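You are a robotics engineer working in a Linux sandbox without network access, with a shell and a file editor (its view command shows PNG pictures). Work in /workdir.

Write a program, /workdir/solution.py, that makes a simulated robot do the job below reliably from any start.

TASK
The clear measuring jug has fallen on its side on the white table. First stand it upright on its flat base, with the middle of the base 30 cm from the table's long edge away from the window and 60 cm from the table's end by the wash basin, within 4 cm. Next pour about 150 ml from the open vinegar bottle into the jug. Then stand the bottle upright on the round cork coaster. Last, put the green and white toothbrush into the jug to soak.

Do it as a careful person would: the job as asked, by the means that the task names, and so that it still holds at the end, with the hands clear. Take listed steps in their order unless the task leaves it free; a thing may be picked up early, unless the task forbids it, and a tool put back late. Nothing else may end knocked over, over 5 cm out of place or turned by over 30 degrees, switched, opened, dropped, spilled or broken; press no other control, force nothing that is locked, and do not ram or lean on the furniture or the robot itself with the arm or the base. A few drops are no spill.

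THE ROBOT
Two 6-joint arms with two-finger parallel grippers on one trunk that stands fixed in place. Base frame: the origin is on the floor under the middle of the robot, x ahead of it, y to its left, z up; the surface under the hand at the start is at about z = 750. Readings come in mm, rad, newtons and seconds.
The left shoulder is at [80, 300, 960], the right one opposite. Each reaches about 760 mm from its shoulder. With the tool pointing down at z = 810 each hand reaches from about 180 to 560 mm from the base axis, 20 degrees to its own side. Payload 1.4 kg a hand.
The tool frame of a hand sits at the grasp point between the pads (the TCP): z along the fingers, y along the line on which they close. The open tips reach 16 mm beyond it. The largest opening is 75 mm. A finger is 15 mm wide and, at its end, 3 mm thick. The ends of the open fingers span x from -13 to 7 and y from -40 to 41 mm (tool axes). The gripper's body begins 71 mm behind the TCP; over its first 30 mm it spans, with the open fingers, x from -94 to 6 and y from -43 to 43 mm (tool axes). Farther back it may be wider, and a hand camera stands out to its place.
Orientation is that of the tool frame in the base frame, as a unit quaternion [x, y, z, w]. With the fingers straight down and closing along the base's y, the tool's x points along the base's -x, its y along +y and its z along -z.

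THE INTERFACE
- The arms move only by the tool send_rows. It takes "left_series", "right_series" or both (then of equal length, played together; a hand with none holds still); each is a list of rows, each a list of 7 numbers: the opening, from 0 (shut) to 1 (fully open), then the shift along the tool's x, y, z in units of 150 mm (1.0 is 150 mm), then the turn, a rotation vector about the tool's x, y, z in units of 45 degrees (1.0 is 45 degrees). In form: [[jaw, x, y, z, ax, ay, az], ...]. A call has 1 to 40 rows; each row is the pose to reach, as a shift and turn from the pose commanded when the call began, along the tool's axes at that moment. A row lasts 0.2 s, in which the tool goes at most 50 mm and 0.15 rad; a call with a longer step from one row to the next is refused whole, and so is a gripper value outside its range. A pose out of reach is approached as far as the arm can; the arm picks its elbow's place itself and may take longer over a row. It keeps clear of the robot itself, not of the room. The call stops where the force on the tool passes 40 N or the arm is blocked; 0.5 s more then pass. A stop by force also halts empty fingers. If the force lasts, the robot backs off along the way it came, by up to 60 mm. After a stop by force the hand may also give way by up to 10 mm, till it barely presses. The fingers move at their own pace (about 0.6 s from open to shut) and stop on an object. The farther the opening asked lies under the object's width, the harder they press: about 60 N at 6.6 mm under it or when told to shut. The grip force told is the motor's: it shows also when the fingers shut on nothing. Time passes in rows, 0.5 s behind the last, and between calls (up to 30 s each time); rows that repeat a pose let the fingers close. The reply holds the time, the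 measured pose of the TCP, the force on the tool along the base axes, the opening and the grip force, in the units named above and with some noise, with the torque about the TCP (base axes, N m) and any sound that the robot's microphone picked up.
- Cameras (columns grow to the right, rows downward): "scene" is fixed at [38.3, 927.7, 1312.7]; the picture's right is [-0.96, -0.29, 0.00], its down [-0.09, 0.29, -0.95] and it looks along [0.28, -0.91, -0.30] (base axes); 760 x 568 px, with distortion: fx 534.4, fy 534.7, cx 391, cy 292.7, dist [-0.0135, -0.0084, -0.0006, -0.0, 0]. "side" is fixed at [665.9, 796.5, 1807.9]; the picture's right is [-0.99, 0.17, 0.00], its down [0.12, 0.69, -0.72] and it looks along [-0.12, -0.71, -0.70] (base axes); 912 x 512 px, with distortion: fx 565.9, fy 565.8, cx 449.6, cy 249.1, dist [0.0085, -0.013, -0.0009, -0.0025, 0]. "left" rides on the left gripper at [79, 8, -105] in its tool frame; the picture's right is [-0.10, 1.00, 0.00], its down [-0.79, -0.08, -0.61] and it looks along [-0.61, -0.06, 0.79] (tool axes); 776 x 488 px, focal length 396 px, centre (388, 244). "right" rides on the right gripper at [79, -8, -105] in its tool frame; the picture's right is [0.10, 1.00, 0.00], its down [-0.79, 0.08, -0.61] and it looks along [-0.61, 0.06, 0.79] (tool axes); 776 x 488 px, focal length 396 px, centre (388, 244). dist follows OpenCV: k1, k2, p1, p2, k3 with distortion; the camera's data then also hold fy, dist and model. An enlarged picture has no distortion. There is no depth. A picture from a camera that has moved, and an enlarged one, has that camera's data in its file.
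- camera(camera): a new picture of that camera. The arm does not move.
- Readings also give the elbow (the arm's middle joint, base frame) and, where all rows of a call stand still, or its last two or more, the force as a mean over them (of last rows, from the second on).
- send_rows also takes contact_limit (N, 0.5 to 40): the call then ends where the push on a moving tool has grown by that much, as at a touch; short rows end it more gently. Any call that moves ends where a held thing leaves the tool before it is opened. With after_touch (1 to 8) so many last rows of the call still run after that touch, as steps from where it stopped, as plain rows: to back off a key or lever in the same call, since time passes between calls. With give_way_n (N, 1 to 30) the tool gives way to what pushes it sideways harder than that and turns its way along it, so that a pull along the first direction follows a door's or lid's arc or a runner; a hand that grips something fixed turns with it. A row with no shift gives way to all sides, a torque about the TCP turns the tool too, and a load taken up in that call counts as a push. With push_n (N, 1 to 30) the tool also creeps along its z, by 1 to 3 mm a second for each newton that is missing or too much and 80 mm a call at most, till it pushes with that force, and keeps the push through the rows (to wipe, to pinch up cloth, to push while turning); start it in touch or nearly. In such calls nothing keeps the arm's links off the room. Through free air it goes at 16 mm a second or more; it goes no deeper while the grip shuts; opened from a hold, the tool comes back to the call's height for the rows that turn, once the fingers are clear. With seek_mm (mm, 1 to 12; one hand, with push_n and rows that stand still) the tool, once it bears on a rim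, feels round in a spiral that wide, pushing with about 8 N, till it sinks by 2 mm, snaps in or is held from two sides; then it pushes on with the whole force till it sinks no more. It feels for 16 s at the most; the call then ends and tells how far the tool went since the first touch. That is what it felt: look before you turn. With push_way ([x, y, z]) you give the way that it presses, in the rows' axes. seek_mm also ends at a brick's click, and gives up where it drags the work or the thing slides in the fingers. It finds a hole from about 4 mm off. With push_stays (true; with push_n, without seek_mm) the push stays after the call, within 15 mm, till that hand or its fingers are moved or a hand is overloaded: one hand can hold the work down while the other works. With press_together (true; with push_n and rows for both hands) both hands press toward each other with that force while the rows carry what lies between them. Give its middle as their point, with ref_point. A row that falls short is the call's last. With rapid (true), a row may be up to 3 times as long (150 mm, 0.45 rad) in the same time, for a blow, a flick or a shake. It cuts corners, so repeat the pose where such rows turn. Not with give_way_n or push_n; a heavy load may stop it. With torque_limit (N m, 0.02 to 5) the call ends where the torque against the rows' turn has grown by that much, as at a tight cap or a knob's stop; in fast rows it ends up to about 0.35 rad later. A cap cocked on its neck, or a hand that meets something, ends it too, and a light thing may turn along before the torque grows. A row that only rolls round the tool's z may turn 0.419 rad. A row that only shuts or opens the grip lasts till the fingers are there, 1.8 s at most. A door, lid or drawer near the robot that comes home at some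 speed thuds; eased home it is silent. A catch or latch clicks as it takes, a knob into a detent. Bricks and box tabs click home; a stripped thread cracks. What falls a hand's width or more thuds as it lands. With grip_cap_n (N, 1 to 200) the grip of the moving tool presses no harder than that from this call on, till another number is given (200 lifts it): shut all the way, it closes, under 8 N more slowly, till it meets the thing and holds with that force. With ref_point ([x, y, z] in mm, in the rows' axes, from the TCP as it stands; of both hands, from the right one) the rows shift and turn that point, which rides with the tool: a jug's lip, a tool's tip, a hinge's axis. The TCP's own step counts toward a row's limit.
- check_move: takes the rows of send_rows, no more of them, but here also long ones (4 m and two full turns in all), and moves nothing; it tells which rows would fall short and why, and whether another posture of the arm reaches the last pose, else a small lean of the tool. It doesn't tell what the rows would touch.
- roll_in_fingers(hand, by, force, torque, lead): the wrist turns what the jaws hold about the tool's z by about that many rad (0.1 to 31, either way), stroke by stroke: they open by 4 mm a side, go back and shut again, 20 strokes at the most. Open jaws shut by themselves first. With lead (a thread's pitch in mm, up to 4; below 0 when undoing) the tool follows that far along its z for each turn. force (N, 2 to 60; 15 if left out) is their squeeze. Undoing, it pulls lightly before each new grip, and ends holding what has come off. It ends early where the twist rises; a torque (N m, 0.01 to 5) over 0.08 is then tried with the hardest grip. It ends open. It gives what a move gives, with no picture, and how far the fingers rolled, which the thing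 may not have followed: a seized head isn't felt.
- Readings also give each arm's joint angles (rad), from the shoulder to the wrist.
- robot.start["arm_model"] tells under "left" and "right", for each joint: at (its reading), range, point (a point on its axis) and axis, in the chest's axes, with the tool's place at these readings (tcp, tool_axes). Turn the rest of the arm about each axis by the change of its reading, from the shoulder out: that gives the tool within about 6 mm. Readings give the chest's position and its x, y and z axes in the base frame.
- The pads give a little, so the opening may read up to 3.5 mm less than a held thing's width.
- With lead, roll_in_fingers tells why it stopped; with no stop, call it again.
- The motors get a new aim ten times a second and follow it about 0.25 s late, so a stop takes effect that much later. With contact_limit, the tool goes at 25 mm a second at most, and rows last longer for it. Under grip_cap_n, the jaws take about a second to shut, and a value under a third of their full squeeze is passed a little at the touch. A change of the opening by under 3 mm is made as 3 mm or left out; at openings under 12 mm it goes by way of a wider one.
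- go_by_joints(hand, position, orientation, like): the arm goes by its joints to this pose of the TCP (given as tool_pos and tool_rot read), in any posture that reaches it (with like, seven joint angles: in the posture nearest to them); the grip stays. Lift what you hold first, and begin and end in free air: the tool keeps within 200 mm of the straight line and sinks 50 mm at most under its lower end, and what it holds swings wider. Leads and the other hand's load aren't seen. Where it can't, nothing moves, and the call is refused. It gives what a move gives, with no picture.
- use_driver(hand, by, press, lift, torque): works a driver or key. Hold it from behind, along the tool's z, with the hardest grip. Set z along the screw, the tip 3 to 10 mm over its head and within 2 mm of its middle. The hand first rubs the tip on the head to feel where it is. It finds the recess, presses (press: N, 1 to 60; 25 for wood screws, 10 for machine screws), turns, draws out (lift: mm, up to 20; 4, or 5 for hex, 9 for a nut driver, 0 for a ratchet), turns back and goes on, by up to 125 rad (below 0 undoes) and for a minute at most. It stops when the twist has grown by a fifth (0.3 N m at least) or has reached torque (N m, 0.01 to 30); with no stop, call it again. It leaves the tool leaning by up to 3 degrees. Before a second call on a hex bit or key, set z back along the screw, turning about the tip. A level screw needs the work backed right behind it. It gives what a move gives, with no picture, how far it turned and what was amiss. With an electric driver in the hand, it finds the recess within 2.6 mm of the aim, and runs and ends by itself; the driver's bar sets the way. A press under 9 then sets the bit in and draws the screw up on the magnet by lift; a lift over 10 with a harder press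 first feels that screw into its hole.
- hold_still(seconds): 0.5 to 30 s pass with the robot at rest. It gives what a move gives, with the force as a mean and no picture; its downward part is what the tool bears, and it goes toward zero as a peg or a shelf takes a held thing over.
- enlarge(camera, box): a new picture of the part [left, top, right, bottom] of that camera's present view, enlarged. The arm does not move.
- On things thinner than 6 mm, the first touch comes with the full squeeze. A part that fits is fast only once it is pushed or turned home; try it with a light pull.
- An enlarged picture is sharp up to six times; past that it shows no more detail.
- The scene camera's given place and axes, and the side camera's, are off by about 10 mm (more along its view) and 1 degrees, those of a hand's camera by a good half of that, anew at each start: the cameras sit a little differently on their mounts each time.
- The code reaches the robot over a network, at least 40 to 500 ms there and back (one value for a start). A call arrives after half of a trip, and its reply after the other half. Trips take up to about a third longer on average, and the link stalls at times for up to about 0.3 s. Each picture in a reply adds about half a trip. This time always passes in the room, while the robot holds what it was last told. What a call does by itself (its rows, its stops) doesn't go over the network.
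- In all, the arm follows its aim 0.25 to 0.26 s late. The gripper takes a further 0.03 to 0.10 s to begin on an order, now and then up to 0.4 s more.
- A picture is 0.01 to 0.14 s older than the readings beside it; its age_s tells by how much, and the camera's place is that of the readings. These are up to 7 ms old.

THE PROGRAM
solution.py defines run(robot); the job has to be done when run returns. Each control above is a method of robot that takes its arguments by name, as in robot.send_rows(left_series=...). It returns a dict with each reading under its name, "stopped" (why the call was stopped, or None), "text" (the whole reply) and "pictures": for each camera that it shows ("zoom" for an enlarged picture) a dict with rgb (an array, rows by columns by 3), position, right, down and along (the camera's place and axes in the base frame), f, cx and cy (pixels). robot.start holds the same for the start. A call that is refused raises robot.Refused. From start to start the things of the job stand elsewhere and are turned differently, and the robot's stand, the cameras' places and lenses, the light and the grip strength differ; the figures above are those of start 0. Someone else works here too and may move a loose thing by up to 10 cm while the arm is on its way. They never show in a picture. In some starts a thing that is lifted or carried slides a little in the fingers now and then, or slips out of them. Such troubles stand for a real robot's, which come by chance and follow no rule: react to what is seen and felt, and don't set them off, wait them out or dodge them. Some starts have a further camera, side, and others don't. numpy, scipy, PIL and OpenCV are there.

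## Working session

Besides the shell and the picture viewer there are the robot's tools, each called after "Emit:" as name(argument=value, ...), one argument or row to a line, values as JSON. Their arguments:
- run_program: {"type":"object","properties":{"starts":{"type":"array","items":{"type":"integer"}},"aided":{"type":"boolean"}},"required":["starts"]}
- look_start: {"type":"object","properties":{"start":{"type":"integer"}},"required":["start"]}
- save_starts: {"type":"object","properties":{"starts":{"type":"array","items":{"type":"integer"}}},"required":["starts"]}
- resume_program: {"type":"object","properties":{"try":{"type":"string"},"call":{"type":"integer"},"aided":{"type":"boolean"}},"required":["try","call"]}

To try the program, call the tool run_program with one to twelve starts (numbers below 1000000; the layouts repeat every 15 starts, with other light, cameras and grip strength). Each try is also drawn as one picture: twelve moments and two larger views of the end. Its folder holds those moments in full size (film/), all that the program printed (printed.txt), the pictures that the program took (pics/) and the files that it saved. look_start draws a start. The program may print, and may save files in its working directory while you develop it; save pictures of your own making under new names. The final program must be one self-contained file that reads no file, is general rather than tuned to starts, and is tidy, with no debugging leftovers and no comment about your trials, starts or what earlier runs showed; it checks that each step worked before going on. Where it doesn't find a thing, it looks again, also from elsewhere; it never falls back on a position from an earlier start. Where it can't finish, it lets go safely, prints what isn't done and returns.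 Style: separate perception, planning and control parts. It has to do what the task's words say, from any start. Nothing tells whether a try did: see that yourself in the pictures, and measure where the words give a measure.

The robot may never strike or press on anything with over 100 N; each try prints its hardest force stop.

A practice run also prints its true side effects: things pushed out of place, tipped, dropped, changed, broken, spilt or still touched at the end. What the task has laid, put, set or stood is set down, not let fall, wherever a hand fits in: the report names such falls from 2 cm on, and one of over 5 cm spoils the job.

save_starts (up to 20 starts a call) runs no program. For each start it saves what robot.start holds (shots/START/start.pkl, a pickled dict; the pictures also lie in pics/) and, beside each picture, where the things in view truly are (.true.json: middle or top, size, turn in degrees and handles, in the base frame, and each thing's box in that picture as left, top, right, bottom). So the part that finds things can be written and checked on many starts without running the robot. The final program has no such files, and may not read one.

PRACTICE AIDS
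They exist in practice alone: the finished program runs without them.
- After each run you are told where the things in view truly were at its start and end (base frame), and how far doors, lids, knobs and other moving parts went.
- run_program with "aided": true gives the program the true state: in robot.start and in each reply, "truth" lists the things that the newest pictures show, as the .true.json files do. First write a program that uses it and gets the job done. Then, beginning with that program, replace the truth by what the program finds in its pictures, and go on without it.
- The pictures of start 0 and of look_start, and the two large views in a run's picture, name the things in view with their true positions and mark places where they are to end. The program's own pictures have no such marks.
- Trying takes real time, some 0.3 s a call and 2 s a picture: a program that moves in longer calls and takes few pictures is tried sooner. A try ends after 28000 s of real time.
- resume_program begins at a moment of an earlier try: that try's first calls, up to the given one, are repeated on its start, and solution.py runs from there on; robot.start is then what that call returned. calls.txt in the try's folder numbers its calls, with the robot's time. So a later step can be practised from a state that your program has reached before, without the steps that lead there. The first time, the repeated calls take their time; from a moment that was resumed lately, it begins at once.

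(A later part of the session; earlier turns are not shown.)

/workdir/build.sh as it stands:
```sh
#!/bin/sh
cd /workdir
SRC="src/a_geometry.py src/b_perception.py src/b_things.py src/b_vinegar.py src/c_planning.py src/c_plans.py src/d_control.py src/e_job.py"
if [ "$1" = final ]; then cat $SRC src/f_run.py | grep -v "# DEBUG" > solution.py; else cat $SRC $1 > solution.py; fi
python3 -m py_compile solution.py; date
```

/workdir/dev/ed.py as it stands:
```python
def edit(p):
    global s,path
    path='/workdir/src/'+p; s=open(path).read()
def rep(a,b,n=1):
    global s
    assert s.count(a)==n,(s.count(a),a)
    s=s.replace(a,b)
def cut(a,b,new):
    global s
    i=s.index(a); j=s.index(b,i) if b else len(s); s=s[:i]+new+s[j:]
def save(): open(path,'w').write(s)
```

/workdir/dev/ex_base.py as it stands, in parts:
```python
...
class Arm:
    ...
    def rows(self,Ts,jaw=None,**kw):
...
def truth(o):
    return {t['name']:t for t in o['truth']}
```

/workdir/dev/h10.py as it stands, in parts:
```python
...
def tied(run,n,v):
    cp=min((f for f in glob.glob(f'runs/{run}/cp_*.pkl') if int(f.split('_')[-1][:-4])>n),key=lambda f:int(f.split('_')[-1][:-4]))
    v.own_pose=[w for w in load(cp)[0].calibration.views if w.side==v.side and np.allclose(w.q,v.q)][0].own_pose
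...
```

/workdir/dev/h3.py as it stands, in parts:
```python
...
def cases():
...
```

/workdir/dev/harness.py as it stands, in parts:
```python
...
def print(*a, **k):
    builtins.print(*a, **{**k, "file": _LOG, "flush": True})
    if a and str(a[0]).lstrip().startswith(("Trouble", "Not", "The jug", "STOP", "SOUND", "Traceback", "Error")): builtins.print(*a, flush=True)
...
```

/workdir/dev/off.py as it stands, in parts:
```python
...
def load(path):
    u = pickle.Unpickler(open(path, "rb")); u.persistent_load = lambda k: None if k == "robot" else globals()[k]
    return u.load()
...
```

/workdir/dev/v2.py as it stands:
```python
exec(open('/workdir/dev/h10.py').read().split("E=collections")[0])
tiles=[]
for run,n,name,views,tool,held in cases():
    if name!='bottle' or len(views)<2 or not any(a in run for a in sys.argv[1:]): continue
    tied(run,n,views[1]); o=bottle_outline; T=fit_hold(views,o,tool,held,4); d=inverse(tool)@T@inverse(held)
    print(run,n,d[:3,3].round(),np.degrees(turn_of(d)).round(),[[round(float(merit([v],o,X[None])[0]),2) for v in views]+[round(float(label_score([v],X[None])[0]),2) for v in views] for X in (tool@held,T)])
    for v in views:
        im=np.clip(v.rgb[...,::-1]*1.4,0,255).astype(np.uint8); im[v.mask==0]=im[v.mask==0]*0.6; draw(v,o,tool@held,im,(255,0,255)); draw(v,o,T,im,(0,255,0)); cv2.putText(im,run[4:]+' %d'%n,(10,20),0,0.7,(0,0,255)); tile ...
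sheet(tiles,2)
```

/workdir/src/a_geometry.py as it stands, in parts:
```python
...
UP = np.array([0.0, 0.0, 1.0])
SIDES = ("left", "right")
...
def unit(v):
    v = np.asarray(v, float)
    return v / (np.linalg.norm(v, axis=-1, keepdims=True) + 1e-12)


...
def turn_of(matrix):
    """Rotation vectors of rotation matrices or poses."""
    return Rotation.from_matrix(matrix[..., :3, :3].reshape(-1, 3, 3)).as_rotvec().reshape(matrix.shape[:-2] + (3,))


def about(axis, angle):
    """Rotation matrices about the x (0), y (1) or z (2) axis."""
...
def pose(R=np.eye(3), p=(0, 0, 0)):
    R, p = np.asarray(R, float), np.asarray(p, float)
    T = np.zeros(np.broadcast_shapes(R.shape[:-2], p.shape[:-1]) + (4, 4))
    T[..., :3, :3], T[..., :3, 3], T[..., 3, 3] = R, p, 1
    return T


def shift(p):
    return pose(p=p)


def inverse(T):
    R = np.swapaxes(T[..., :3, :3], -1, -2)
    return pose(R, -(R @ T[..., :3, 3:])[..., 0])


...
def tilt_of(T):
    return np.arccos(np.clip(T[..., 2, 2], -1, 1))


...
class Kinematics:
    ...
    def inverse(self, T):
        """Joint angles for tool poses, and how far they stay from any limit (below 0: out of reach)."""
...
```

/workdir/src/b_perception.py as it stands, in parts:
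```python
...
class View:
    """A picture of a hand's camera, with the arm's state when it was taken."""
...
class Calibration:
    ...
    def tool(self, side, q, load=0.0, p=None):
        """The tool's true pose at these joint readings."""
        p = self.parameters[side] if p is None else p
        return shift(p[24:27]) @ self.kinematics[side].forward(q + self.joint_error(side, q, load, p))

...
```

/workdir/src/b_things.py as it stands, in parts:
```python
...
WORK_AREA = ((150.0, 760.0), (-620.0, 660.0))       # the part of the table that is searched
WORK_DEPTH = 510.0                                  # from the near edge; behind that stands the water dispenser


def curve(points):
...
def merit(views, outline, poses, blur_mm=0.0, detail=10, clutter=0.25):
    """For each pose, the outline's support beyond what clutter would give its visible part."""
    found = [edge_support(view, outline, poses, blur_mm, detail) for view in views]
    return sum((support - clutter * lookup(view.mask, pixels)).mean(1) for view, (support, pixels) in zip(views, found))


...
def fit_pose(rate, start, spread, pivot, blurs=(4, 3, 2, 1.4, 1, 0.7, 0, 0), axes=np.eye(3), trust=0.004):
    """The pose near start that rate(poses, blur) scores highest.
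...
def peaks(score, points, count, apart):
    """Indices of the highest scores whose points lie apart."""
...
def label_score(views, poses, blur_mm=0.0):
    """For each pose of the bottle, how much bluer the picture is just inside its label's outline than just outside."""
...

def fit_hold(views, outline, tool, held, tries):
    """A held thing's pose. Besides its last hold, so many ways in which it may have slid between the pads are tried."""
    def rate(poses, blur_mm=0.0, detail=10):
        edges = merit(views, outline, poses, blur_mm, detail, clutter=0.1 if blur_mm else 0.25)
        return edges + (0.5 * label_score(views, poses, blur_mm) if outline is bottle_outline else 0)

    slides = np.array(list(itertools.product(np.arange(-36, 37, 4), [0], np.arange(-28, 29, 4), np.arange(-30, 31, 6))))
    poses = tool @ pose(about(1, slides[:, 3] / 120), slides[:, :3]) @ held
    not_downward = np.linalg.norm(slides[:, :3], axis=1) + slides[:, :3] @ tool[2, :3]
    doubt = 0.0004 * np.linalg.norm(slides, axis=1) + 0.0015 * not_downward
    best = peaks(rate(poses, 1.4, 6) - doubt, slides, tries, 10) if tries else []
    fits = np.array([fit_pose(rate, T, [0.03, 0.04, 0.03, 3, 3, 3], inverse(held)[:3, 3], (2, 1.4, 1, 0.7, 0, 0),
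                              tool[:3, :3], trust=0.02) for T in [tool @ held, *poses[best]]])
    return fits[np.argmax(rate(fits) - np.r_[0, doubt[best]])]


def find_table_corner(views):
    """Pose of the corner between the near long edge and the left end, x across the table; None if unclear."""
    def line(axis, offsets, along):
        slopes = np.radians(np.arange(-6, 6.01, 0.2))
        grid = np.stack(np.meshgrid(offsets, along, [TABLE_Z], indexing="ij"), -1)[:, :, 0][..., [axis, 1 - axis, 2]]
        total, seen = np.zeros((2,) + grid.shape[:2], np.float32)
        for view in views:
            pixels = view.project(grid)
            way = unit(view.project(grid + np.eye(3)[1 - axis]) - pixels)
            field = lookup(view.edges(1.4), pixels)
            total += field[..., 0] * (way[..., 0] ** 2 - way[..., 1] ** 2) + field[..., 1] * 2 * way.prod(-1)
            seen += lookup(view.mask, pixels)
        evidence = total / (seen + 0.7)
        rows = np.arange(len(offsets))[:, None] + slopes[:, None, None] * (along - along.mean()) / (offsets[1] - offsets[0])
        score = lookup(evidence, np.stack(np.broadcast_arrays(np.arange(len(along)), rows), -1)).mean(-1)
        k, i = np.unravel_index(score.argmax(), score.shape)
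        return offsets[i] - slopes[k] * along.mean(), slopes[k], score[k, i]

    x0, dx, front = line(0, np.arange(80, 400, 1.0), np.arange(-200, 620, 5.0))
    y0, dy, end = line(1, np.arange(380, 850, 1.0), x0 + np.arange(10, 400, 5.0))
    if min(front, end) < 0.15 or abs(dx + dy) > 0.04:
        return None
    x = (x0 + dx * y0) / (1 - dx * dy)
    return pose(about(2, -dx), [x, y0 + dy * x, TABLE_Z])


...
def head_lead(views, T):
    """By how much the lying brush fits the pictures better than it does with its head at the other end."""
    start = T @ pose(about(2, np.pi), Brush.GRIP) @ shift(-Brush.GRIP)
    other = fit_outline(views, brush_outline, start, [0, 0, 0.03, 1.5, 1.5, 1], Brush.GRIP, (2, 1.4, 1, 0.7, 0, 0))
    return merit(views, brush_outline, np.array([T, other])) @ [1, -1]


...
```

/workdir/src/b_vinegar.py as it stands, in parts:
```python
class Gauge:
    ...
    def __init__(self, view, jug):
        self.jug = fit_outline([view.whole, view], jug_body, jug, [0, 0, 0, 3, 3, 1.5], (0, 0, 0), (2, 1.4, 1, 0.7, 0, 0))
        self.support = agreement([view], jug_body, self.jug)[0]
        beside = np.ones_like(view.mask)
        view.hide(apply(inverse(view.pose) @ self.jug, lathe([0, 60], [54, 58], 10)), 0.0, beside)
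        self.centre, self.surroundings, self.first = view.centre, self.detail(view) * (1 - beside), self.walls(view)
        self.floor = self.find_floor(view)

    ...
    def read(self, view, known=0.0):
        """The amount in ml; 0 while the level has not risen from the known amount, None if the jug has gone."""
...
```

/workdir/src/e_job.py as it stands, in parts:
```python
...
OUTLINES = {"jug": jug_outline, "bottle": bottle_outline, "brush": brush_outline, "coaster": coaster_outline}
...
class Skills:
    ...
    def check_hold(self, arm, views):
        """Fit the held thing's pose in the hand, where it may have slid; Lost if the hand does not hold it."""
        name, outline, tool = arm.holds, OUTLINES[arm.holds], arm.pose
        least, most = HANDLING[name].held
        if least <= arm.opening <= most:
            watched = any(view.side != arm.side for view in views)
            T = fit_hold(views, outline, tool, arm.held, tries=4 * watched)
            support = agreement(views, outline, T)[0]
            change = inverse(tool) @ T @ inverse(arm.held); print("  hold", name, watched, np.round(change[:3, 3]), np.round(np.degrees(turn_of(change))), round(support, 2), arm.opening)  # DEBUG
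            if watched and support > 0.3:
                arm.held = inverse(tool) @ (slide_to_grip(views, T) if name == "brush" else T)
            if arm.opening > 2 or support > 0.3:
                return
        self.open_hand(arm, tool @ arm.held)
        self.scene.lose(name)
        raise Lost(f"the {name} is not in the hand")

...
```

View /workdir/view/a.png

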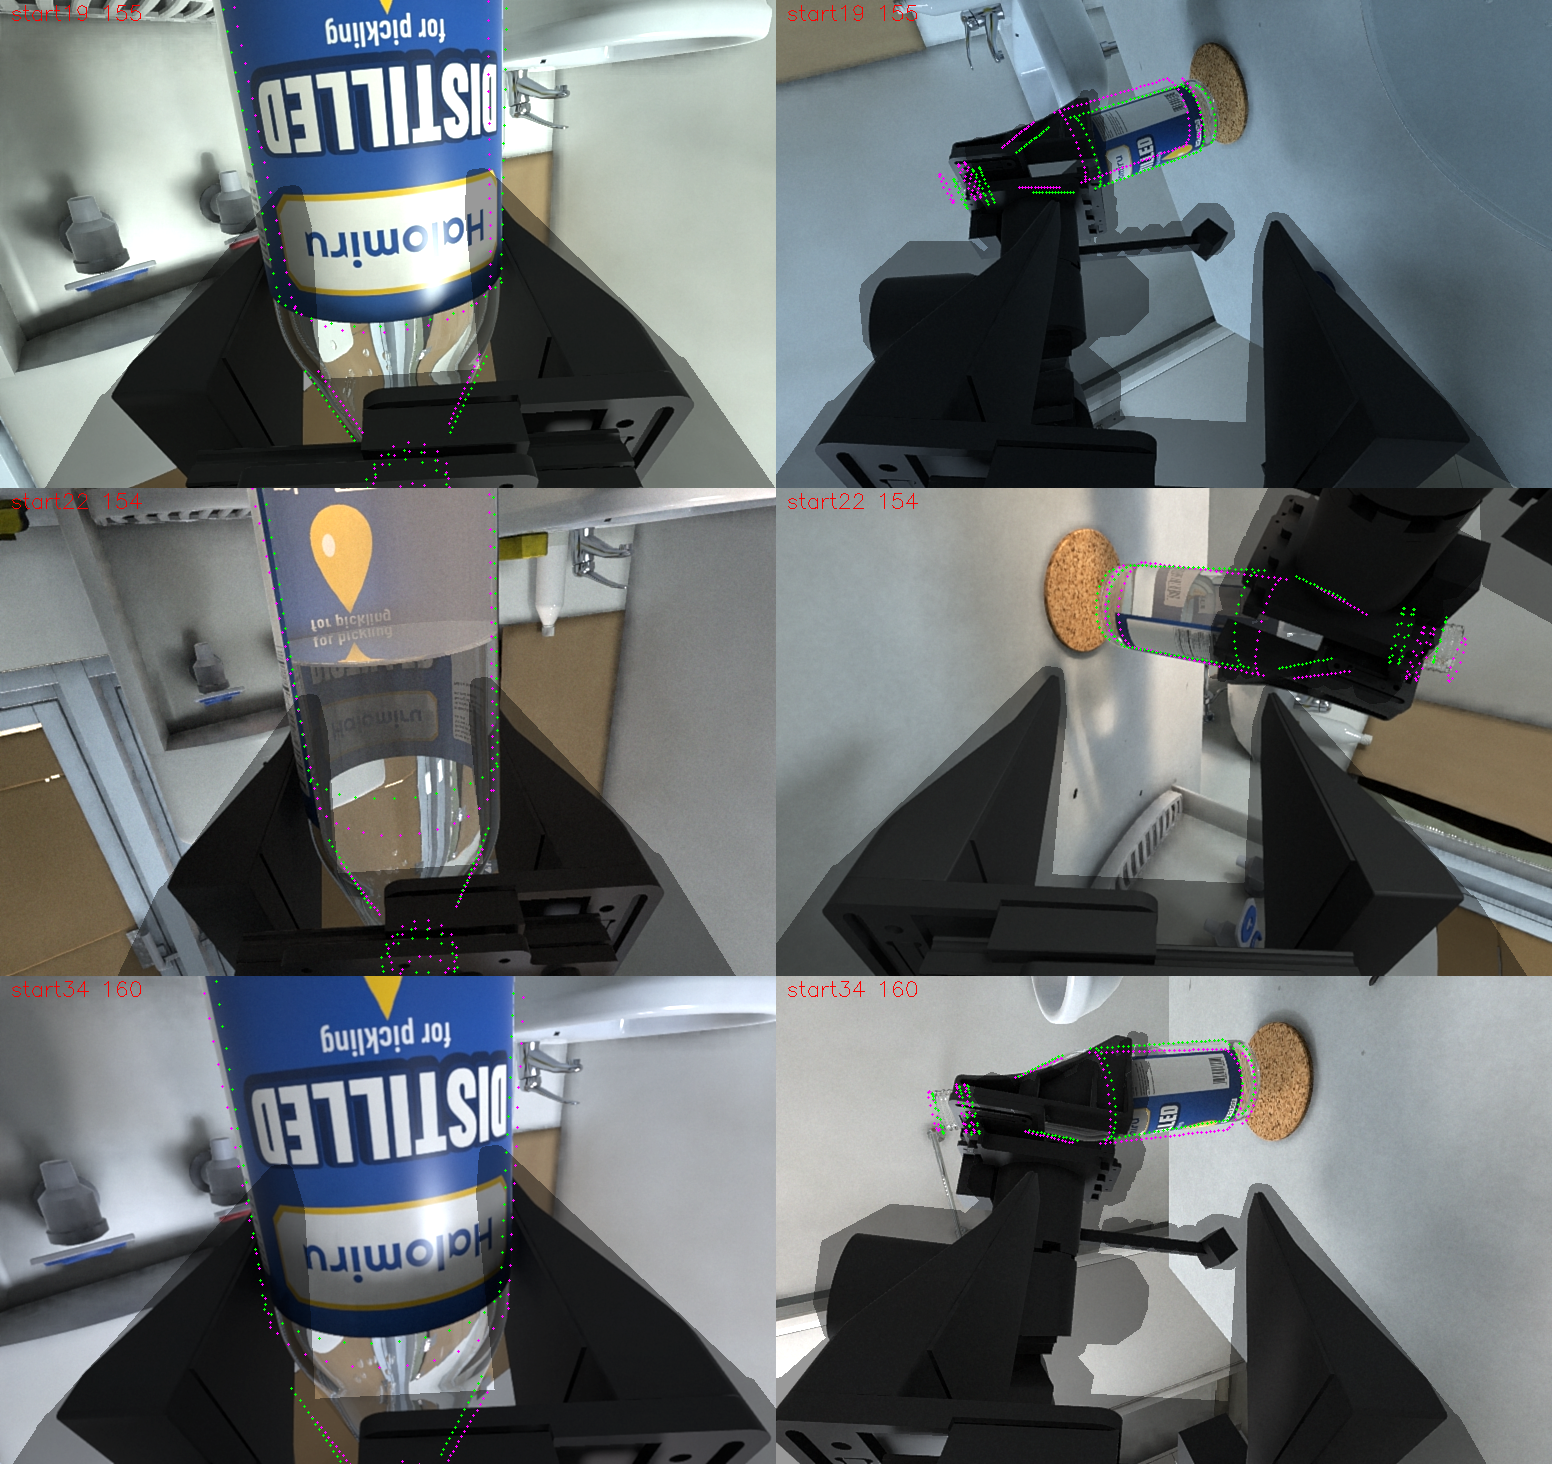

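```bash
cd /workdir && cat > dev/e3.py <<'EOF'
exec(open('/workdir/dev/off.py').read())
for run in sorted(sum([glob.glob(f'/workdir/runs/{a}*') for a in sys.argv[1:]],[])):
    T=pickle.load(open(run+'/truth.pkl','rb')); S=pickle.load(open(run+'/sends.pkl','rb'))
    job,_=load(sorted(glob.glob(f'{run}/cp_*.pkl'),key=lambda f:int(f.split('_')[-1][:-4]))[-1]); cal=job.calibration
    g=lambda n,w:next((t for t in T.get(n,[]) if w in t['name']),None)
    for side in SIDES:
        s=[x for x in S if x[1]==side]; H=None; rows=[]
        for k,x in enumerate(s):
            P=cal.tool(side,x[6],x[2]); t=g(x[0],'vinegar')
            if 58<x[-1]<70:
                if H is None and t: H=inverse(P)@shift(t['centre']); rows=[]
                if t and H is not None:
                    B=P@H; d=P[:3,:3].T@(np.array(t['centre'])-B[:3,3]); rows.append((np.degrees(tilt_of(B)),t['tilt'],*d))
            elif H is not None:
                R=np.array(rows); H=None
                if len(R)<8: continue
                hi=np.flatnonzero(R[:,0]>35); last=hi[-1] if len(hi) else 0
                print(run[14:],'pour err %s'%(np.round(np.percentile((R[:,1]-R[:,0])[hi],[10,90])) if len(hi) else ''),'| after:',' '.join('%.0f/%.0f'%tuple(r[:2]) for r in R[last+1:][:7]),'| slide',R[last+2,2:].round())
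EOF
python3 dev/e3.py 025 026 027 028 029 030
```

```text
025_start0 pour err [-0.  0.] | after: 1/2 1/1 1/1 1/1 1/1 1/1 | slide [2. 0. 1.]
025_start10 pour err [-0.  1.] | after: 5/6 5/5 5/4 3/3 2/1 2/1 | slide [-1.  3.  1.]
025_start14 pour err [-1.  0.] | after: 1/1 0/1 0/2 2/1 2/1 1/1 | slide [ 5. -4. -5.]
025_start2 pour err [-1. -1.] | after: 0/0 1/2 1/1 0/1 0/1 1/1 | slide [ -1. -10.   7.]
026_start16 pour err [-1. -1.] | after: 1/0 0/1 0/1 1/0 1/1 2/1 | slide [-1. -2.  2.]
026_start18 pour err [-1.  0.] | after: 2/2 2/2 2/1 1/0 1/1 1/1 | slide [ 2. -1.  1.]
026_start19 pour err [-2. -2.] | after: 1/3 0/1 0/1 3/4 5/6 5/6 | slide [11.  3. -7.]
026_start20 pour err [-1. -0.] | after: 2/1 2/1 2/1 3/2 3/1 2/1 | slide [-1. -1.  2.]
026_start21 pour err [-1. -0.] | after: 4/4 4/4 4/4 0/1 1/1 1/1 | slide [2. 3. 3.]
027_start22 pour err [-1. -0.] | after: 2/2 3/5 3/5 3/5 4/6 4/6 | slide [  4. -16.  -7.]
027_start23 pour err [-1. -0.] | after: 1/1 1/3 1/3 2/1 2/1 2/1 2/1 | slide [32. -8.  8.]
027_start24 pour err [-0.  0.] | after: 1/1 0/0 0/1 0/1 3/2 4/3 3/3 | slide [ 4.  3. -3.]
027_start26 pour err [-0.  0.] | after: 1/0 1/1 1/1 2/1 2/0 2/1 | slide [ 4. -6. -2.]
027_start27 pour err [-1. -0.] | after: 1/0 1/2 1/2 2/2 1/2 1/1 | slide [ 6. -7. -8.]
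028_start23 pour err [-16. -15.] | after: 8/9 8/10 8/10 15/9 14/9 14/9 | slide [ 38. -10.  10.]
028_start23 pour err  | after: 2/1 4/4 1/2 0/2 2/3 2/3 1/3 | slide [12.  4.  2.]
028_start25 pour err [-0.  1.] | after: 2/1 1/2 1/3 1/3 2/4 2/4 | slide [-3.  2.  7.]
028_start28 pour err [-1. -0.] | after: 2/2 3/2 3/2 6/1 6/1 5/1 | slide [ 7.  2. -5.]
028_start29 pour err [-0.  1.] | after: 2/2 2/2 2/2 8/9 8/9 8/9 8/9 | slide [ 3. -4. -3.]
028_start29 pour err  | after: 1/1 2/2 1/1 0/0 2/2 2/2 2/2 | slide [2. 3. 0.]
028_start30 pour err [-1. -0.] | after: 2/1 1/1 1/1 1/1 1/1 1/1 1/1 | slide [-3.  7.  2.]
029_start31 pour err [-1. -0.] | after: 3/3 2/2 2/2 2/2 1/1 1/1 | slide [-0.  0.  3.]
029_start32 pour err  | after: 1/1 1/1 1/1 1/1 1/1 0/0 0/0 | slide [ 2. -2.  1.]
029_start32 pour err [-2. -1.] | after: 1/2 2/3 2/3 1/1 1/1 1/1 | slide [ -1. -11.   9.]
029_start33 pour err [-1. -0.] | after: 1/1 1/0 1/1 3/3 2/3 2/2 | slide [ 5. -1.  0.]
029_start38 pour err [-1. -0.] | after: 2/2 2/3 2/4 2/4 6/6 7/6 5/6 | slide [  1. -13.  -2.]
029_start44 pour err [-1.  0.] | after: 1/2 1/1 1/1 1/2 2/2 2/2 | slide [ 3. -5. -2.]
030_start34 pour err [-1.  0.] | after: 2/1 1/2 2/2 6/6 6/6 6/6 | slide [ 2.  2. -3.]
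030_start35 pour err [-1. -0.] | after: 1/1 2/2 2/2 0/1 1/2 1/2 | slide [-1. -1.  3.]
030_start37 pour err [-1. -1.] | after: 4/3 4/4 4/4 2/2 1/1 1/1 | slide [-4. -2.  6.]
030_start47 pour err [-1. -1.] | after: 3/3 2/1 2/1 0/1 1/2 2/2 | slide [ -1. -11.   9.]
```

```bash
cd /workdir && cat > dev/h11.py <<'EOF'
exec(open('/workdir/dev/h10.py').read().split("E=collections")[0])
def fits(views,outline,tool,held):
    def rate(poses, blur_mm=0.0, detail=10):
        edges = merit(views, outline, poses, blur_mm, detail, clutter=0.1 if blur_mm else 0.25)
        return edges + (0.5 * label_score(views, poses, blur_mm) if outline is bottle_outline else 0)
    slides = np.array(list(itertools.product(np.arange(-36, 37, 4), [0], np.arange(-28, 29, 4), np.arange(-36, 37, 6))))
    poses = tool @ pose(about(1, slides[:, 3] / 120), slides[:, :3]) @ held
    not_downward = np.linalg.norm(slides[:, :3], axis=1) + slides[:, :3] @ tool[2, :3]
    doubt = 0.0004 * np.linalg.norm(slides, axis=1) + 0.0015 * not_downward
    sc=rate(poses, 1.4, 6) - doubt; out=[]
    zero=int(np.abs(slides).sum(1).argmin())
    for turned,n,sp in ((False,2,0.008),(True,3,0.04)):
        best = peaks(np.where((slides[:,3]!=0)==turned,sc,-np.inf), slides, n, 10)+([] if turned else [zero])
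        F=np.array([fit_pose(rate, poses[k], [0.03, sp, 0.03, 3, 3, 3], inverse(held)[:3, 3], (2, 1.4, 1, 0.7, 0, 0), tool[:3, :3], trust=0.02) for k in best])
        r=rate(F)-doubt[best]; out.append((r.max(),F[r.argmax()]))
    return out
for i,(run,n,name,views,tool,held) in enumerate(cases()):
    if i%2!=int(sys.argv[1]) or run<'026' or (name!='bottle' and i%6>1): continue
    if len(views)==2: tied(run,n,views[1])
    o=OUTLINES[name]; (a,A),(b,B)=fits(views,o,tool,held); dA,dB=(inverse(tool)@T@inverse(held) for T in (A,B))
    line=f"{name} {len(views)} {run[1:3]}_{run[9:]} {a:.2f} {dA[:3,3].round().astype(int)} gain {b-a:.2f} rot {np.degrees(turn_of(dB))[1]:.0f} |"
    H=inverse(tool)@A; down={'bottle':H[:3,:3]@-UP,'jug':H[:3,:3]@-UP,'brush':H[:3,0]}[name]*[1,0,1]
    (a,_),(b,B)=fits(views,o,tool,inverse(pose(about(1,0.2*(-1)**(i//2)),unit(down)*12))@H)
    print(line,f"{b-a:.2f} err {np.degrees(np.linalg.norm(turn_of(inverse(A)@B)[:2] if name!='brush' else turn_of(inverse(A)@B)[1:])):.0f}",flush=True); View.DERIVED.clear()
EOF
export OMP_NUM_THREADS=1; (python3 dev/h11.py 0 > /tmp/j0 & python3 dev/h11.py 1 > /tmp/j1; wait); sort /tmp/j0 /tmp/j1 | sed 's/  */ /g'
```

```text
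bottle 1 26_16 0.11 [ 2 0 -6] gain -0.03 rot -2 | 0.03 err 2
bottle 1 26_18 0.09 [ 1 -2 -7] gain -0.01 rot -2 | 0.07 err 2
bottle 1 26_19 0.17 [ 17 0 -10] gain -0.01 rot -1 | 0.08 err 1
bottle 1 26_20 0.31 [-4 4 -5] gain -0.01 rot -2 | 0.17 err 3
bottle 1 26_21 0.09 [-2 0 -8] gain -0.00 rot -3 | 0.01 err 3
bottle 1 27_22 0.33 [ 1 6 -2] gain -0.03 rot 4 | 0.16 err 2
bottle 1 27_23 0.20 [23 0 -2] gain 0.05 rot 3 | 0.11 err 3
bottle 1 27_24 0.11 [-1 2 -3] gain 0.01 rot 1 | 0.06 err 1
bottle 1 27_26 0.15 [ 1 -4 -3] gain -0.02 rot 1 | 0.08 err 0
bottle 1 27_27 0.26 [ 2 1 -1] gain -0.00 rot 0 | 0.15 err 0
bottle 1 28_23 0.08 [37 2 21] gain 0.13 rot -8 | 0.19 err 8
bottle 1 28_25 0.24 [ 1 -3 -5] gain -0.04 rot 2 | 0.13 err 1
bottle 1 28_28 0.28 [ 1 3 -2] gain -0.01 rot -3 | 0.11 err 1
bottle 1 28_29 0.16 [ 2 7 -5] gain -0.01 rot 3 | 0.12 err 0
bottle 1 28_30 0.30 [-2 -1 1] gain -0.00 rot -0 | 0.20 err 1
bottle 1 29_31 0.10 [ 2 2 -3] gain 0.01 rot -2 | 0.04 err 2
bottle 1 29_32 0.24 [-1 4 -4] gain -0.01 rot 1 | 0.21 err 0
bottle 1 29_33 0.13 [ 1 -2 -4] gain -0.01 rot 0 | 0.14 err 0
bottle 1 29_38 0.26 [ 2 2 -1] gain 0.01 rot 2 | 0.12 err 1
bottle 1 29_44 0.11 [ 3 1 -8] gain -0.01 rot 2 | 0.07 err 1
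bottle 1 30_34 0.18 [ 2 0 -10] gain -0.02 rot 1 | 0.08 err 1
bottle 1 30_35 0.41 [ 0 2 -6] gain -0.02 rot 0 | 0.23 err 0
bottle 1 30_37 0.32 [-2 4 -9] gain -0.01 rot -4 | 0.15 err 4
bottle 1 30_47 0.21 [-5 0 -1] gain -0.01 rot -0 | 0.17 err 1
bottle 2 26_16 0.48 [-1 0 0] gain -0.01 rot -1 | 0.28 err 0
bottle 2 26_18 0.41 [4 1 4] gain -0.00 rot 2 | 0.36 err 2
bottle 2 26_19 0.60 [12 1 -8] gain 0.02 rot -3 | 0.20 err 4
bottle 2 26_20 0.47 [-4 -5 1] gain -0.01 rot 0 | 0.21 err 1
bottle 2 26_21 0.26 [ 4 1 -2] gain 0.08 rot -5 | 0.14 err 3
bottle 2 27_22 0.29 [ 0 -1 1] gain 0.02 rot -4 | 0.13 err 3
bottle 2 27_23 0.37 [18 5 14] gain 0.08 rot -3 | 0.29 err 1
bottle 2 27_24 0.21 [2 0 0] gain 0.02 rot 3 | -0.02 err 3
bottle 2 27_26 0.44 [ 1 1 -3] gain 0.03 rot -1 | 0.20 err 1
bottle 2 27_27 0.52 [-1 -2 3] gain -0.05 rot 1 | 0.26 err 0
bottle 2 28_23 0.47 [-2 6 4] gain 0.21 rot -6 | 0.41 err 6
bottle 2 28_23 0.72 [16 0 4] gain 0.01 rot -3 | 0.16 err 1
bottle 2 28_25 0.65 [-2 2 9] gain -0.00 rot -1 | 0.54 err 1
bottle 2 28_28 0.47 [2 1 2] gain 0.14 rot -4 | 0.25 err 4
bottle 2 28_29 0.52 [-4 -1 4] gain 0.05 rot -3 | 0.13 err 4
bottle 2 28_29 0.69 [ 2 0 -4] gain -0.02 rot 1 | 0.29 err 1
bottle 2 28_30 0.60 [1 1 0] gain -0.01 rot 2 | 0.29 err 0
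bottle 2 29_31 0.45 [-1 -3 1] gain 0.00 rot 1 | 0.26 err 0
bottle 2 29_32 0.29 [-1 -3 7] gain 0.01 rot -2 | 0.11 err 1
bottle 2 29_32 0.33 [0 0 0] gain -0.00 rot -2 | 0.15 err 3
bottle 2 29_32 0.44 [-2 0 0] gain -0.00 rot -0 | 0.32 err 0
bottle 2 29_33 0.38 [4 2 2] gain 0.03 rot 2 | 0.25 err 0
bottle 2 29_38 0.36 [-4 0 -2] gain 0.09 rot -7 | 0.13 err 6
bottle 2 29_44 0.57 [-3 0 8] gain 0.03 rot -2 | 0.16 err 2
bottle 2 30_34 0.50 [0 1 6] gain 0.02 rot -4 | 0.11 err 2
bottle 2 30_35 0.46 [-1 -2 5] gain -0.01 rot 0 | 0.30 err 0
bottle 2 30_37 0.43 [-5 -3 -2] gain 0.02 rot 3 | 0.24 err 1
bottle 2 30_47 0.34 [ 1 -1 2] gain -0.00 rot 0 | 0.17 err 1
brush 2 26_16 0.37 [2 0 1] gain -0.00 rot -1 | 0.23 err 0
brush 2 26_20 0.26 [-6 2 16] gain 0.27 rot -14 | 0.32 err 8
brush 2 27_23 0.38 [-22 0 -5] gain 0.02 rot 3 | 0.30 err 1
brush 2 27_27 0.51 [-1 0 -3] gain -0.01 rot -3 | 0.30 err 0
brush 2 28_23 0.73 [5 0 1] gain -0.02 rot 3 | 0.27 err 3
brush 2 28_25 0.51 [-1 0 0] gain 0.04 rot 2 | 0.15 err 1
brush 2 28_30 0.44 [ 1 -1 -3] gain 0.03 rot 2 | 0.33 err 1
brush 2 29_32 0.52 [-2 -1 -2] gain -0.01 rot 1 | 0.29 err 0
brush 2 29_44 0.49 [-2 1 -1] gain -0.03 rot 2 | 0.23 err 0
brush 2 30_37 0.54 [ 2 -2 -2] gain -0.01 rot 2 | 0.31 err 1
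jug 2 26_19 0.29 [-2 1 -2] gain 0.01 rot -2 | 0.24 err 1
jug 2 27_22 0.34 [2 0 0] gain -0.00 rot 0 | 0.24 err 0
jug 2 27_26 0.37 [-5 0 -2] gain -0.02 rot 0 | 0.30 err 0
jug 2 28_28 0.21 [-2 2 5] gain 0.07 rot -10 | 0.35 err 8
jug 2 29_32 0.23 [-4 1 -1] gain -0.01 rot 0 | 0.22 err 1
jug 2 29_33 0.24 [ 0 3 -3] gain 0.01 rot 1 | 0.20 err 1
jug 2 30_34 0.27 [-3 1 -2] gain 0.00 rot -1 | 0.30 err 1
jug 2 30_47 0.23 [-4 3 0] gain -0.03 rot -1 | 0.17 err 0
```

```bash
cd /workdir && cat > /tmp/p.py <<'EOF'
exec(open('/workdir/dev/ed.py').read())
edit('b_things.py')
cut('''def fit_hold(''','''def find_table_corner''','''def fit_hold(views, outline, tool, held, tries):
    """A held thing's pose. Besides its last hold, so many slides between the pads are tried, straight and turning."""
    def rate(poses, blur_mm=0.0, detail=10):
        edges = merit(views, outline, poses, blur_mm, detail, clutter=0.1 if blur_mm else 0.25)
        return edges + (0.5 * label_score(views, poses, blur_mm) if outline is bottle_outline else 0)

    slides = np.array(list(itertools.product(range(-36, 37, 4), [0], range(-28, 29, 4), range(-36, 37, 6))))
    poses = tool @ pose(about(1, slides[:, 3] / 120), slides[:, :3]) @ held
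    turning, not_downward = slides[:, 3] != 0, np.linalg.norm(slides[:, :3], axis=1) + slides[:, :3] @ tool[2, :3]
    doubt = 0.0004 * np.linalg.norm(slides, axis=1) + 0.0015 * not_downward + 0.045 * len(views) * turning
    best = [doubt.argmin()]
    if tries:
        rough = rate(poses, 1.4, 6) - doubt
        best += [k for kind in (turning, ~turning) for k in peaks(np.where(kind, rough, -np.inf), slides, tries, 10)]
    fits = np.array([fit_pose(rate, poses[k], [0.03, 0.04 if turning[k] else 0.008, 0.03, 3, 3, 3],
                              inverse(held)[:3, 3], FINE_BLURS, tool[:3, :3], trust=0.02) for k in best])
    return fits[np.argmax(rate(fits) - doubt[best])]


''')
rep("Brush.GRIP, (2, 1.4, 1, 0.7, 0, 0))","Brush.GRIP, FINE_BLURS)")
rep('''behind that stands the water dispenser
''','''behind that stands the water dispenser
FINE_BLURS = (2, 1.4, 1, 0.7, 0, 0)                 # for fits that start within a few mm
''')
save()
edit('b_vinegar.py')
rep("(0, 0, 0), (2, 1.4, 1, 0.7, 0, 0))","(0, 0, 0), FINE_BLURS)")
save()
edit('e_job.py')
rep("tries=4 * watched","tries=3 * watched")
save()
EOF
python3 /tmp/p.py; ./build.sh "dev/harness.py dev/r_full.py"; sed -i 's/held,4)/held,3)/' dev/v2.py; python3 dev/v2.py 030_start34 028_start23 029_start38 027_start22 | cut -c1-70
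```

```text
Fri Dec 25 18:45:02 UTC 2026
027_start22 154 [-0. -1.  1.] [ 0. -0.  1.] [[0.05, 0.15, 0.05, 0.05],
028_start23 199 [-4. -1. -3.] [ 2. -6. -4.] [[-0.05, -0.08, 0.11, 0.11
028_start23 295 [16. -0.  4.] [ 0. -0.  2.] [[-0.01, 0.2, 0.05, 0.17],
029_start38 157 [-4.  0. -2.] [ 2. -0. -4.] [[-0.06, 0.02, 0.05, 0.1],
030_start34 160 [0. 1. 6.] [ 0. -0. -1.] [[0.01, 0.09, 0.15, 0.12], [0
```

Emit:
run_program(
  starts=[36,39,40,41,42],
  aided=true,
)

```text
start 36: the program ran to its end; ended at 532 s after 225 calls; force stops 0; side effects: none; picture: runs/031_start36/film.png
truly, at the start (base frame, mm): measuring jug middle [371.0, -126.0, 803.0], turned -90.0 degrees; white table top [670.0, -90.0, 750.0], turned -90.0 degrees; vinegar bottle middle [376.0, 342.0, 866.0], turned 152.0 degrees; coaster middle [494.0, 325.0, 753.0], turned 168.0 degrees; old toothbrush middle [317.0, -120.0, 758.0], turned 142.0 degrees; spray bottle trigger middle [430.0, -309.0, 975.0], turned to -0.0 degrees (shut 0.0, open 20.0); spray bottle middle [465.0, -321.0, 885.0], turned -20.0 degrees; dry dropping middle [561.0, 328.0, 752.0], turned -35.0 degrees; blue cold water paddle middle [700.0, 348.0, 950.0], turned to -0.0 degrees (shut 0.0, open 20.0); lid middle [280.0, 319.0, 759.0], turned -90.0 degrees; dry dropping middle [706.0, 273.0, 751.0], turned -155.0 degrees; red hot water paddle middle [704.0, 451.0, 950.0], turned to -0.0 degrees (shut 0.0, open 20.0); drip tray grille middle [732.0, 402.0, 778.0], turned -92.0 degrees; bar of soap middle [599.0, -70.0, 765.0], turned -90.0 degrees; drip tray middle [732.0, 402.0, 768.0], turned -92.0 degrees; dry dropping middle [600.0, -24.0, 751.0], turned -110.0 degrees
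truly, at the end (base frame, mm): measuring jug middle [472.0, 50.0, 822.0], turned -3.0 degrees; white table top [670.0, -90.0, 750.0], turned -90.0 degrees; vinegar bottle middle [494.0, 323.0, 872.0], turned 159.0 degrees; coaster middle [494.0, 324.0, 753.0], turned 168.0 degrees; old toothbrush middle [455.0, 61.0, 838.0], turned -84.0 degrees; spray bottle trigger middle [430.0, -309.0, 975.0], turned to -0.0 degrees (shut 0.0, open 20.0); spray bottle middle [465.0, -321.0, 885.0], turned -20.0 degrees; blue cold water paddle middle [700.0, 348.0, 950.0], turned to -0.0 degrees (shut 0.0, open 20.0); lid middle [280.0, 319.0, 759.0], turned -90.0 degrees
truly, parts that move: spray bottle trigger turns from 0 (shut) to 20 (open) degrees: -0 at the start, -0 to -0 on the way, -0 at the end; blue cold water paddle turns from 0 (shut) to 20 (open) degrees: -0 at the start, -0 to -0 on the way, -0 at the end; red hot water paddle turns from 0 (shut) to 20 (open) degrees: -0 at the start, -0 to -0 on the way, -0 at the end
The jug holds about 152 ml.

start 39: the program ran to its end; ended at 781 s after 327 calls; force stops 0; side effects: none; picture: runs/031_start39/film.png
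truly, at the start (base frame, mm): measuring jug middle [473.0, -83.0, 798.0], turned -81.0 degrees; white table top [770.0, -40.0, 750.0], turned -90.0 degrees; vinegar bottle middle [464.0, 246.0, 866.0], turned 79.0 degrees; coaster middle [350.0, 503.0, 753.0], turned -110.0 degrees; old toothbrush middle [310.0, -90.0, 758.0], turned 97.0 degrees; lid middle [292.0, 320.0, 759.0], turned -90.0 degrees; spray bottle middle [478.0, -320.0, 885.0], turned -20.0 degrees; bar of soap middle [699.0, -20.0, 765.0], turned -90.0 degrees
truly, at the end (base frame, mm): measuring jug middle [564.0, 103.0, 822.0], turned -1.0 degrees; white table top [770.0, -40.0, 750.0], turned -90.0 degrees; vinegar bottle middle [354.0, 502.0, 872.0], turned 39.0 degrees; coaster middle [352.0, 504.0, 753.0], turned -110.0 degrees; old toothbrush middle [547.0, 113.0, 838.0], turned -80.0 degrees; spray bottle trigger middle [443.0, -308.0, 975.0], turned to -0.0 degrees (shut 0.0, open 20.0); spray bottle middle [478.0, -320.0, 885.0], turned -20.0 degrees; lid middle [292.0, 320.0, 759.0], turned -90.0 degrees
truly, parts that move: spray bottle trigger turns from 0 (shut) to 20 (open) degrees: -0 at the start, -0 to -0 on the way, -0 at the end; blue cold water paddle turns from 0 (shut) to 20 (open) degrees: -0 at the start, -0 to -0 on the way, -0 at the end; red hot water paddle turns from 0 (shut) to 20 (open) degrees: -0 at the start, -0 to -0 on the way, -0 at the end
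Trouble: the jug is no longer where it was
The jug holds about 154 ml.

start 40: the program ran to its end; ended at 691 s after 270 calls; force stops 0; side effects: none; picture: runs/031_start40/film.png
truly, at the start (base frame, mm): measuring jug middle [423.0, -83.0, 798.0], turned -81.0 degrees; white table top [720.0, -40.0, 750.0], turned -90.0 degrees; vinegar bottle middle [384.0, 249.0, 866.0], turned -108.0 degrees; coaster middle [254.0, 475.0, 753.0], turned 111.0 degrees; old toothbrush middle [266.0, -56.0, 758.0], turned 43.0 degrees; spray bottle middle [410.0, -320.0, 885.0], turned -20.0 degrees; spray bottle trigger middle [375.0, -308.0, 975.0], turned to -0.0 degrees (shut 0.0, open 20.0); blue cold water paddle middle [750.0, 398.0, 950.0], turned to -0.0 degrees (shut 0.0, open 20.0); lid middle [225.0, 320.0, 759.0], turned -90.0 degrees; red hot water paddle middle [754.0, 501.0, 950.0], turned to -0.0 degrees (shut 0.0, open 20.0); drip tray grille middle [782.0, 452.0, 778.0], turned -92.0 degrees; drip tray middle [782.0, 452.0, 768.0], turned -92.0 degrees; dry dropping middle [650.0, 26.0, 751.0], turned -110.0 degrees; bar of soap middle [649.0, -20.0, 765.0], turned -90.0 degrees; grey and yellow cloth middle [873.0, 173.0, 761.0], its own corners [[791.0, 240.0, 753.0], [742.0, 245.0, 753.0], [850.0, 278.0, 753.0], [782.0, 205.0, 758.0]], 32% lying open; water dispenser middle [890.0, 447.0, 942.0], turned -92.0 degrees
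truly, at the end (base frame, mm): measuring jug middle [518.0, 94.0, 822.0], turned -17.0 degrees; vinegar bottle middle [255.0, 467.0, 872.0], turned -84.0 degrees; coaster middle [254.0, 475.0, 753.0], turned 110.0 degrees; old toothbrush middle [490.0, 113.0, 833.0], turned -8.0 degrees; spray bottle trigger middle [375.0, -308.0, 975.0], turned to -0.0 degrees (shut 0.0, open 20.0); spray bottle middle [410.0, -320.0, 885.0], turned -20.0 degrees
truly, parts that move: spray bottle trigger turns from 0 (shut) to 20 (open) degrees: -0 at the start, -0 to -0 on the way, -0 at the end; blue cold water paddle turns from 0 (shut) to 20 (open) degrees: -0 at the start, -0 to -0 on the way, -0 at the end; red hot water paddle turns from 0 (shut) to 20 (open) degrees: -0 at the start, -0 to -0 on the way, -0 at the end
The jug holds about 151 ml.

start 41: the program ran to its end; ended at 595 s after 270 calls; force stops 0; side effects: none; picture: runs/031_start41/film.png
truly, at the start (base frame, mm): measuring jug middle [473.0, -83.0, 798.0], turned -81.0 degrees; white table top [770.0, -40.0, 750.0], turned -90.0 degrees; vinegar bottle middle [609.0, 269.0, 866.0], turned 9.0 degrees; coaster middle [554.0, 427.0, 753.0], turned 107.0 degrees; old toothbrush middle [428.0, -261.0, 758.0], turned -98.0 degrees; lid middle [461.0, 320.0, 759.0], turned -90.0 degrees; spray bottle trigger middle [611.0, -308.0, 975.0], turned to -0.0 degrees (shut 0.0, open 20.0); spray bottle middle [646.0, -320.0, 885.0], turned -20.0 degrees; dry dropping middle [661.0, 378.0, 752.0], turned -35.0 degrees; blue cold water paddle middle [800.0, 398.0, 950.0], turned to -0.0 degrees (shut 0.0, open 20.0); dispenser plug middle [720.0, -575.0, 930.0], turned 180.0 degrees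; bar of soap middle [699.0, -20.0, 765.0], turned -90.0 degrees
truly, at the end (base frame, mm): measuring jug middle [564.0, 100.0, 822.0], turned 0.0 degrees; white table top [770.0, -40.0, 750.0], turned -90.0 degrees; vinegar bottle middle [560.0, 433.0, 872.0], turned 33.0 degrees; coaster middle [556.0, 427.0, 753.0], turned 107.0 degrees; old toothbrush middle [544.0, 109.0, 838.0], turned -75.0 degrees; spray bottle trigger middle [611.0, -308.0, 975.0], turned to -0.0 degrees (shut 0.0, open 20.0)
truly, parts that move: spray bottle trigger turns from 0 (shut) to 20 (open) degrees: -0 at the start, -0 to -0 on the way, -0 at the end; blue cold water paddle turns from 0 (shut) to 20 (open) degrees: -0 at the start, -0 to -0 on the way, -0 at the end; red hot water paddle turns from 0 (shut) to 20 (open) degrees: -0 at the start, -0 to -0 on the way, -0 at the end
The jug holds about 156 ml.

start 42: the program ran to its end; ended at 522 s after 227 calls; force stops 0; side effects: none; picture: runs/031_start42/film.png
truly, at the start (base frame, mm): measuring jug middle [423.0, -183.0, 798.0], turned -81.0 degrees; white table top [720.0, -140.0, 750.0], turned -90.0 degrees; vinegar bottle middle [547.0, 166.0, 866.0], turned -8.0 degrees; coaster middle [541.0, 314.0, 753.0], turned 1.0 degrees; old toothbrush middle [263.0, -388.0, 758.0], turned 79.0 degrees; lid middle [364.0, 220.0, 759.0], turned -90.0 degrees; spray bottle trigger middle [514.0, -408.0, 975.0], turned to -0.0 degrees (shut 0.0, open 20.0); spray bottle middle [549.0, -420.0, 885.0], turned -20.0 degrees; dry dropping middle [611.0, 278.0, 752.0], turned -35.0 degrees; bar of soap middle [649.0, -120.0, 765.0], turned -90.0 degrees; blue cold water paddle middle [750.0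, 298.0, 950.0], turned to -0.0 degrees (shut 0.0, open 20.0); dry dropping middle [650.0, -74.0, 751.0], turned -110.0 degrees; red hot water paddle middle [754.0, 401.0, 950.0], turned to -0.0 degrees (shut 0.0, open 20.0); drip tray grille middle [782.0, 352.0, 778.0], turned -92.0 degrees; drip tray middle [782.0, 352.0, 768.0], turned -92.0 degrees
truly, at the end (base frame, mm): measuring jug middle [517.0, 0.0, 822.0], turned -4.0 degrees; white table top [720.0, -140.0, 750.0], turned -90.0 degrees; vinegar bottle middle [548.0, 311.0, 872.0], turned 23.0 degrees; coaster middle [546.0, 314.0, 753.0], turned 1.0 degrees; old toothbrush middle [501.0, 11.0, 838.0], turned -80.0 degrees; spray bottle trigger middle [514.0, -408.0, 975.0], turned to -0.0 degrees (shut 0.0, open 20.0); lid middle [364.0, 220.0, 759.0], turned -90.0 degrees; spray bottle middle [549.0, -420.0, 885.0], turned -20.0 degrees
truly, parts that move: spray bottle trigger turns from 0 (shut) to 20 (open) degrees: -0 at the start, -0 to -0 on the way, -0 at the end; blue cold water paddle turns from 0 (shut) to 20 (open) degrees: -0 at the start, -0 to -0 on the way, -0 at the end; red hot water paddle turns from 0 (shut) to 20 (open) degrees: -0 at the start, -0 to -0 on the way, -0 at the end
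  STOP stopped in row 17 (left hand): the arm was blocked; the commanded pose is now the measured one 3
  STOP stopped in row 25 (left hand): the arm was blocked; the commanded pose is now the measured one 67
The jug holds about 157 ml.
```

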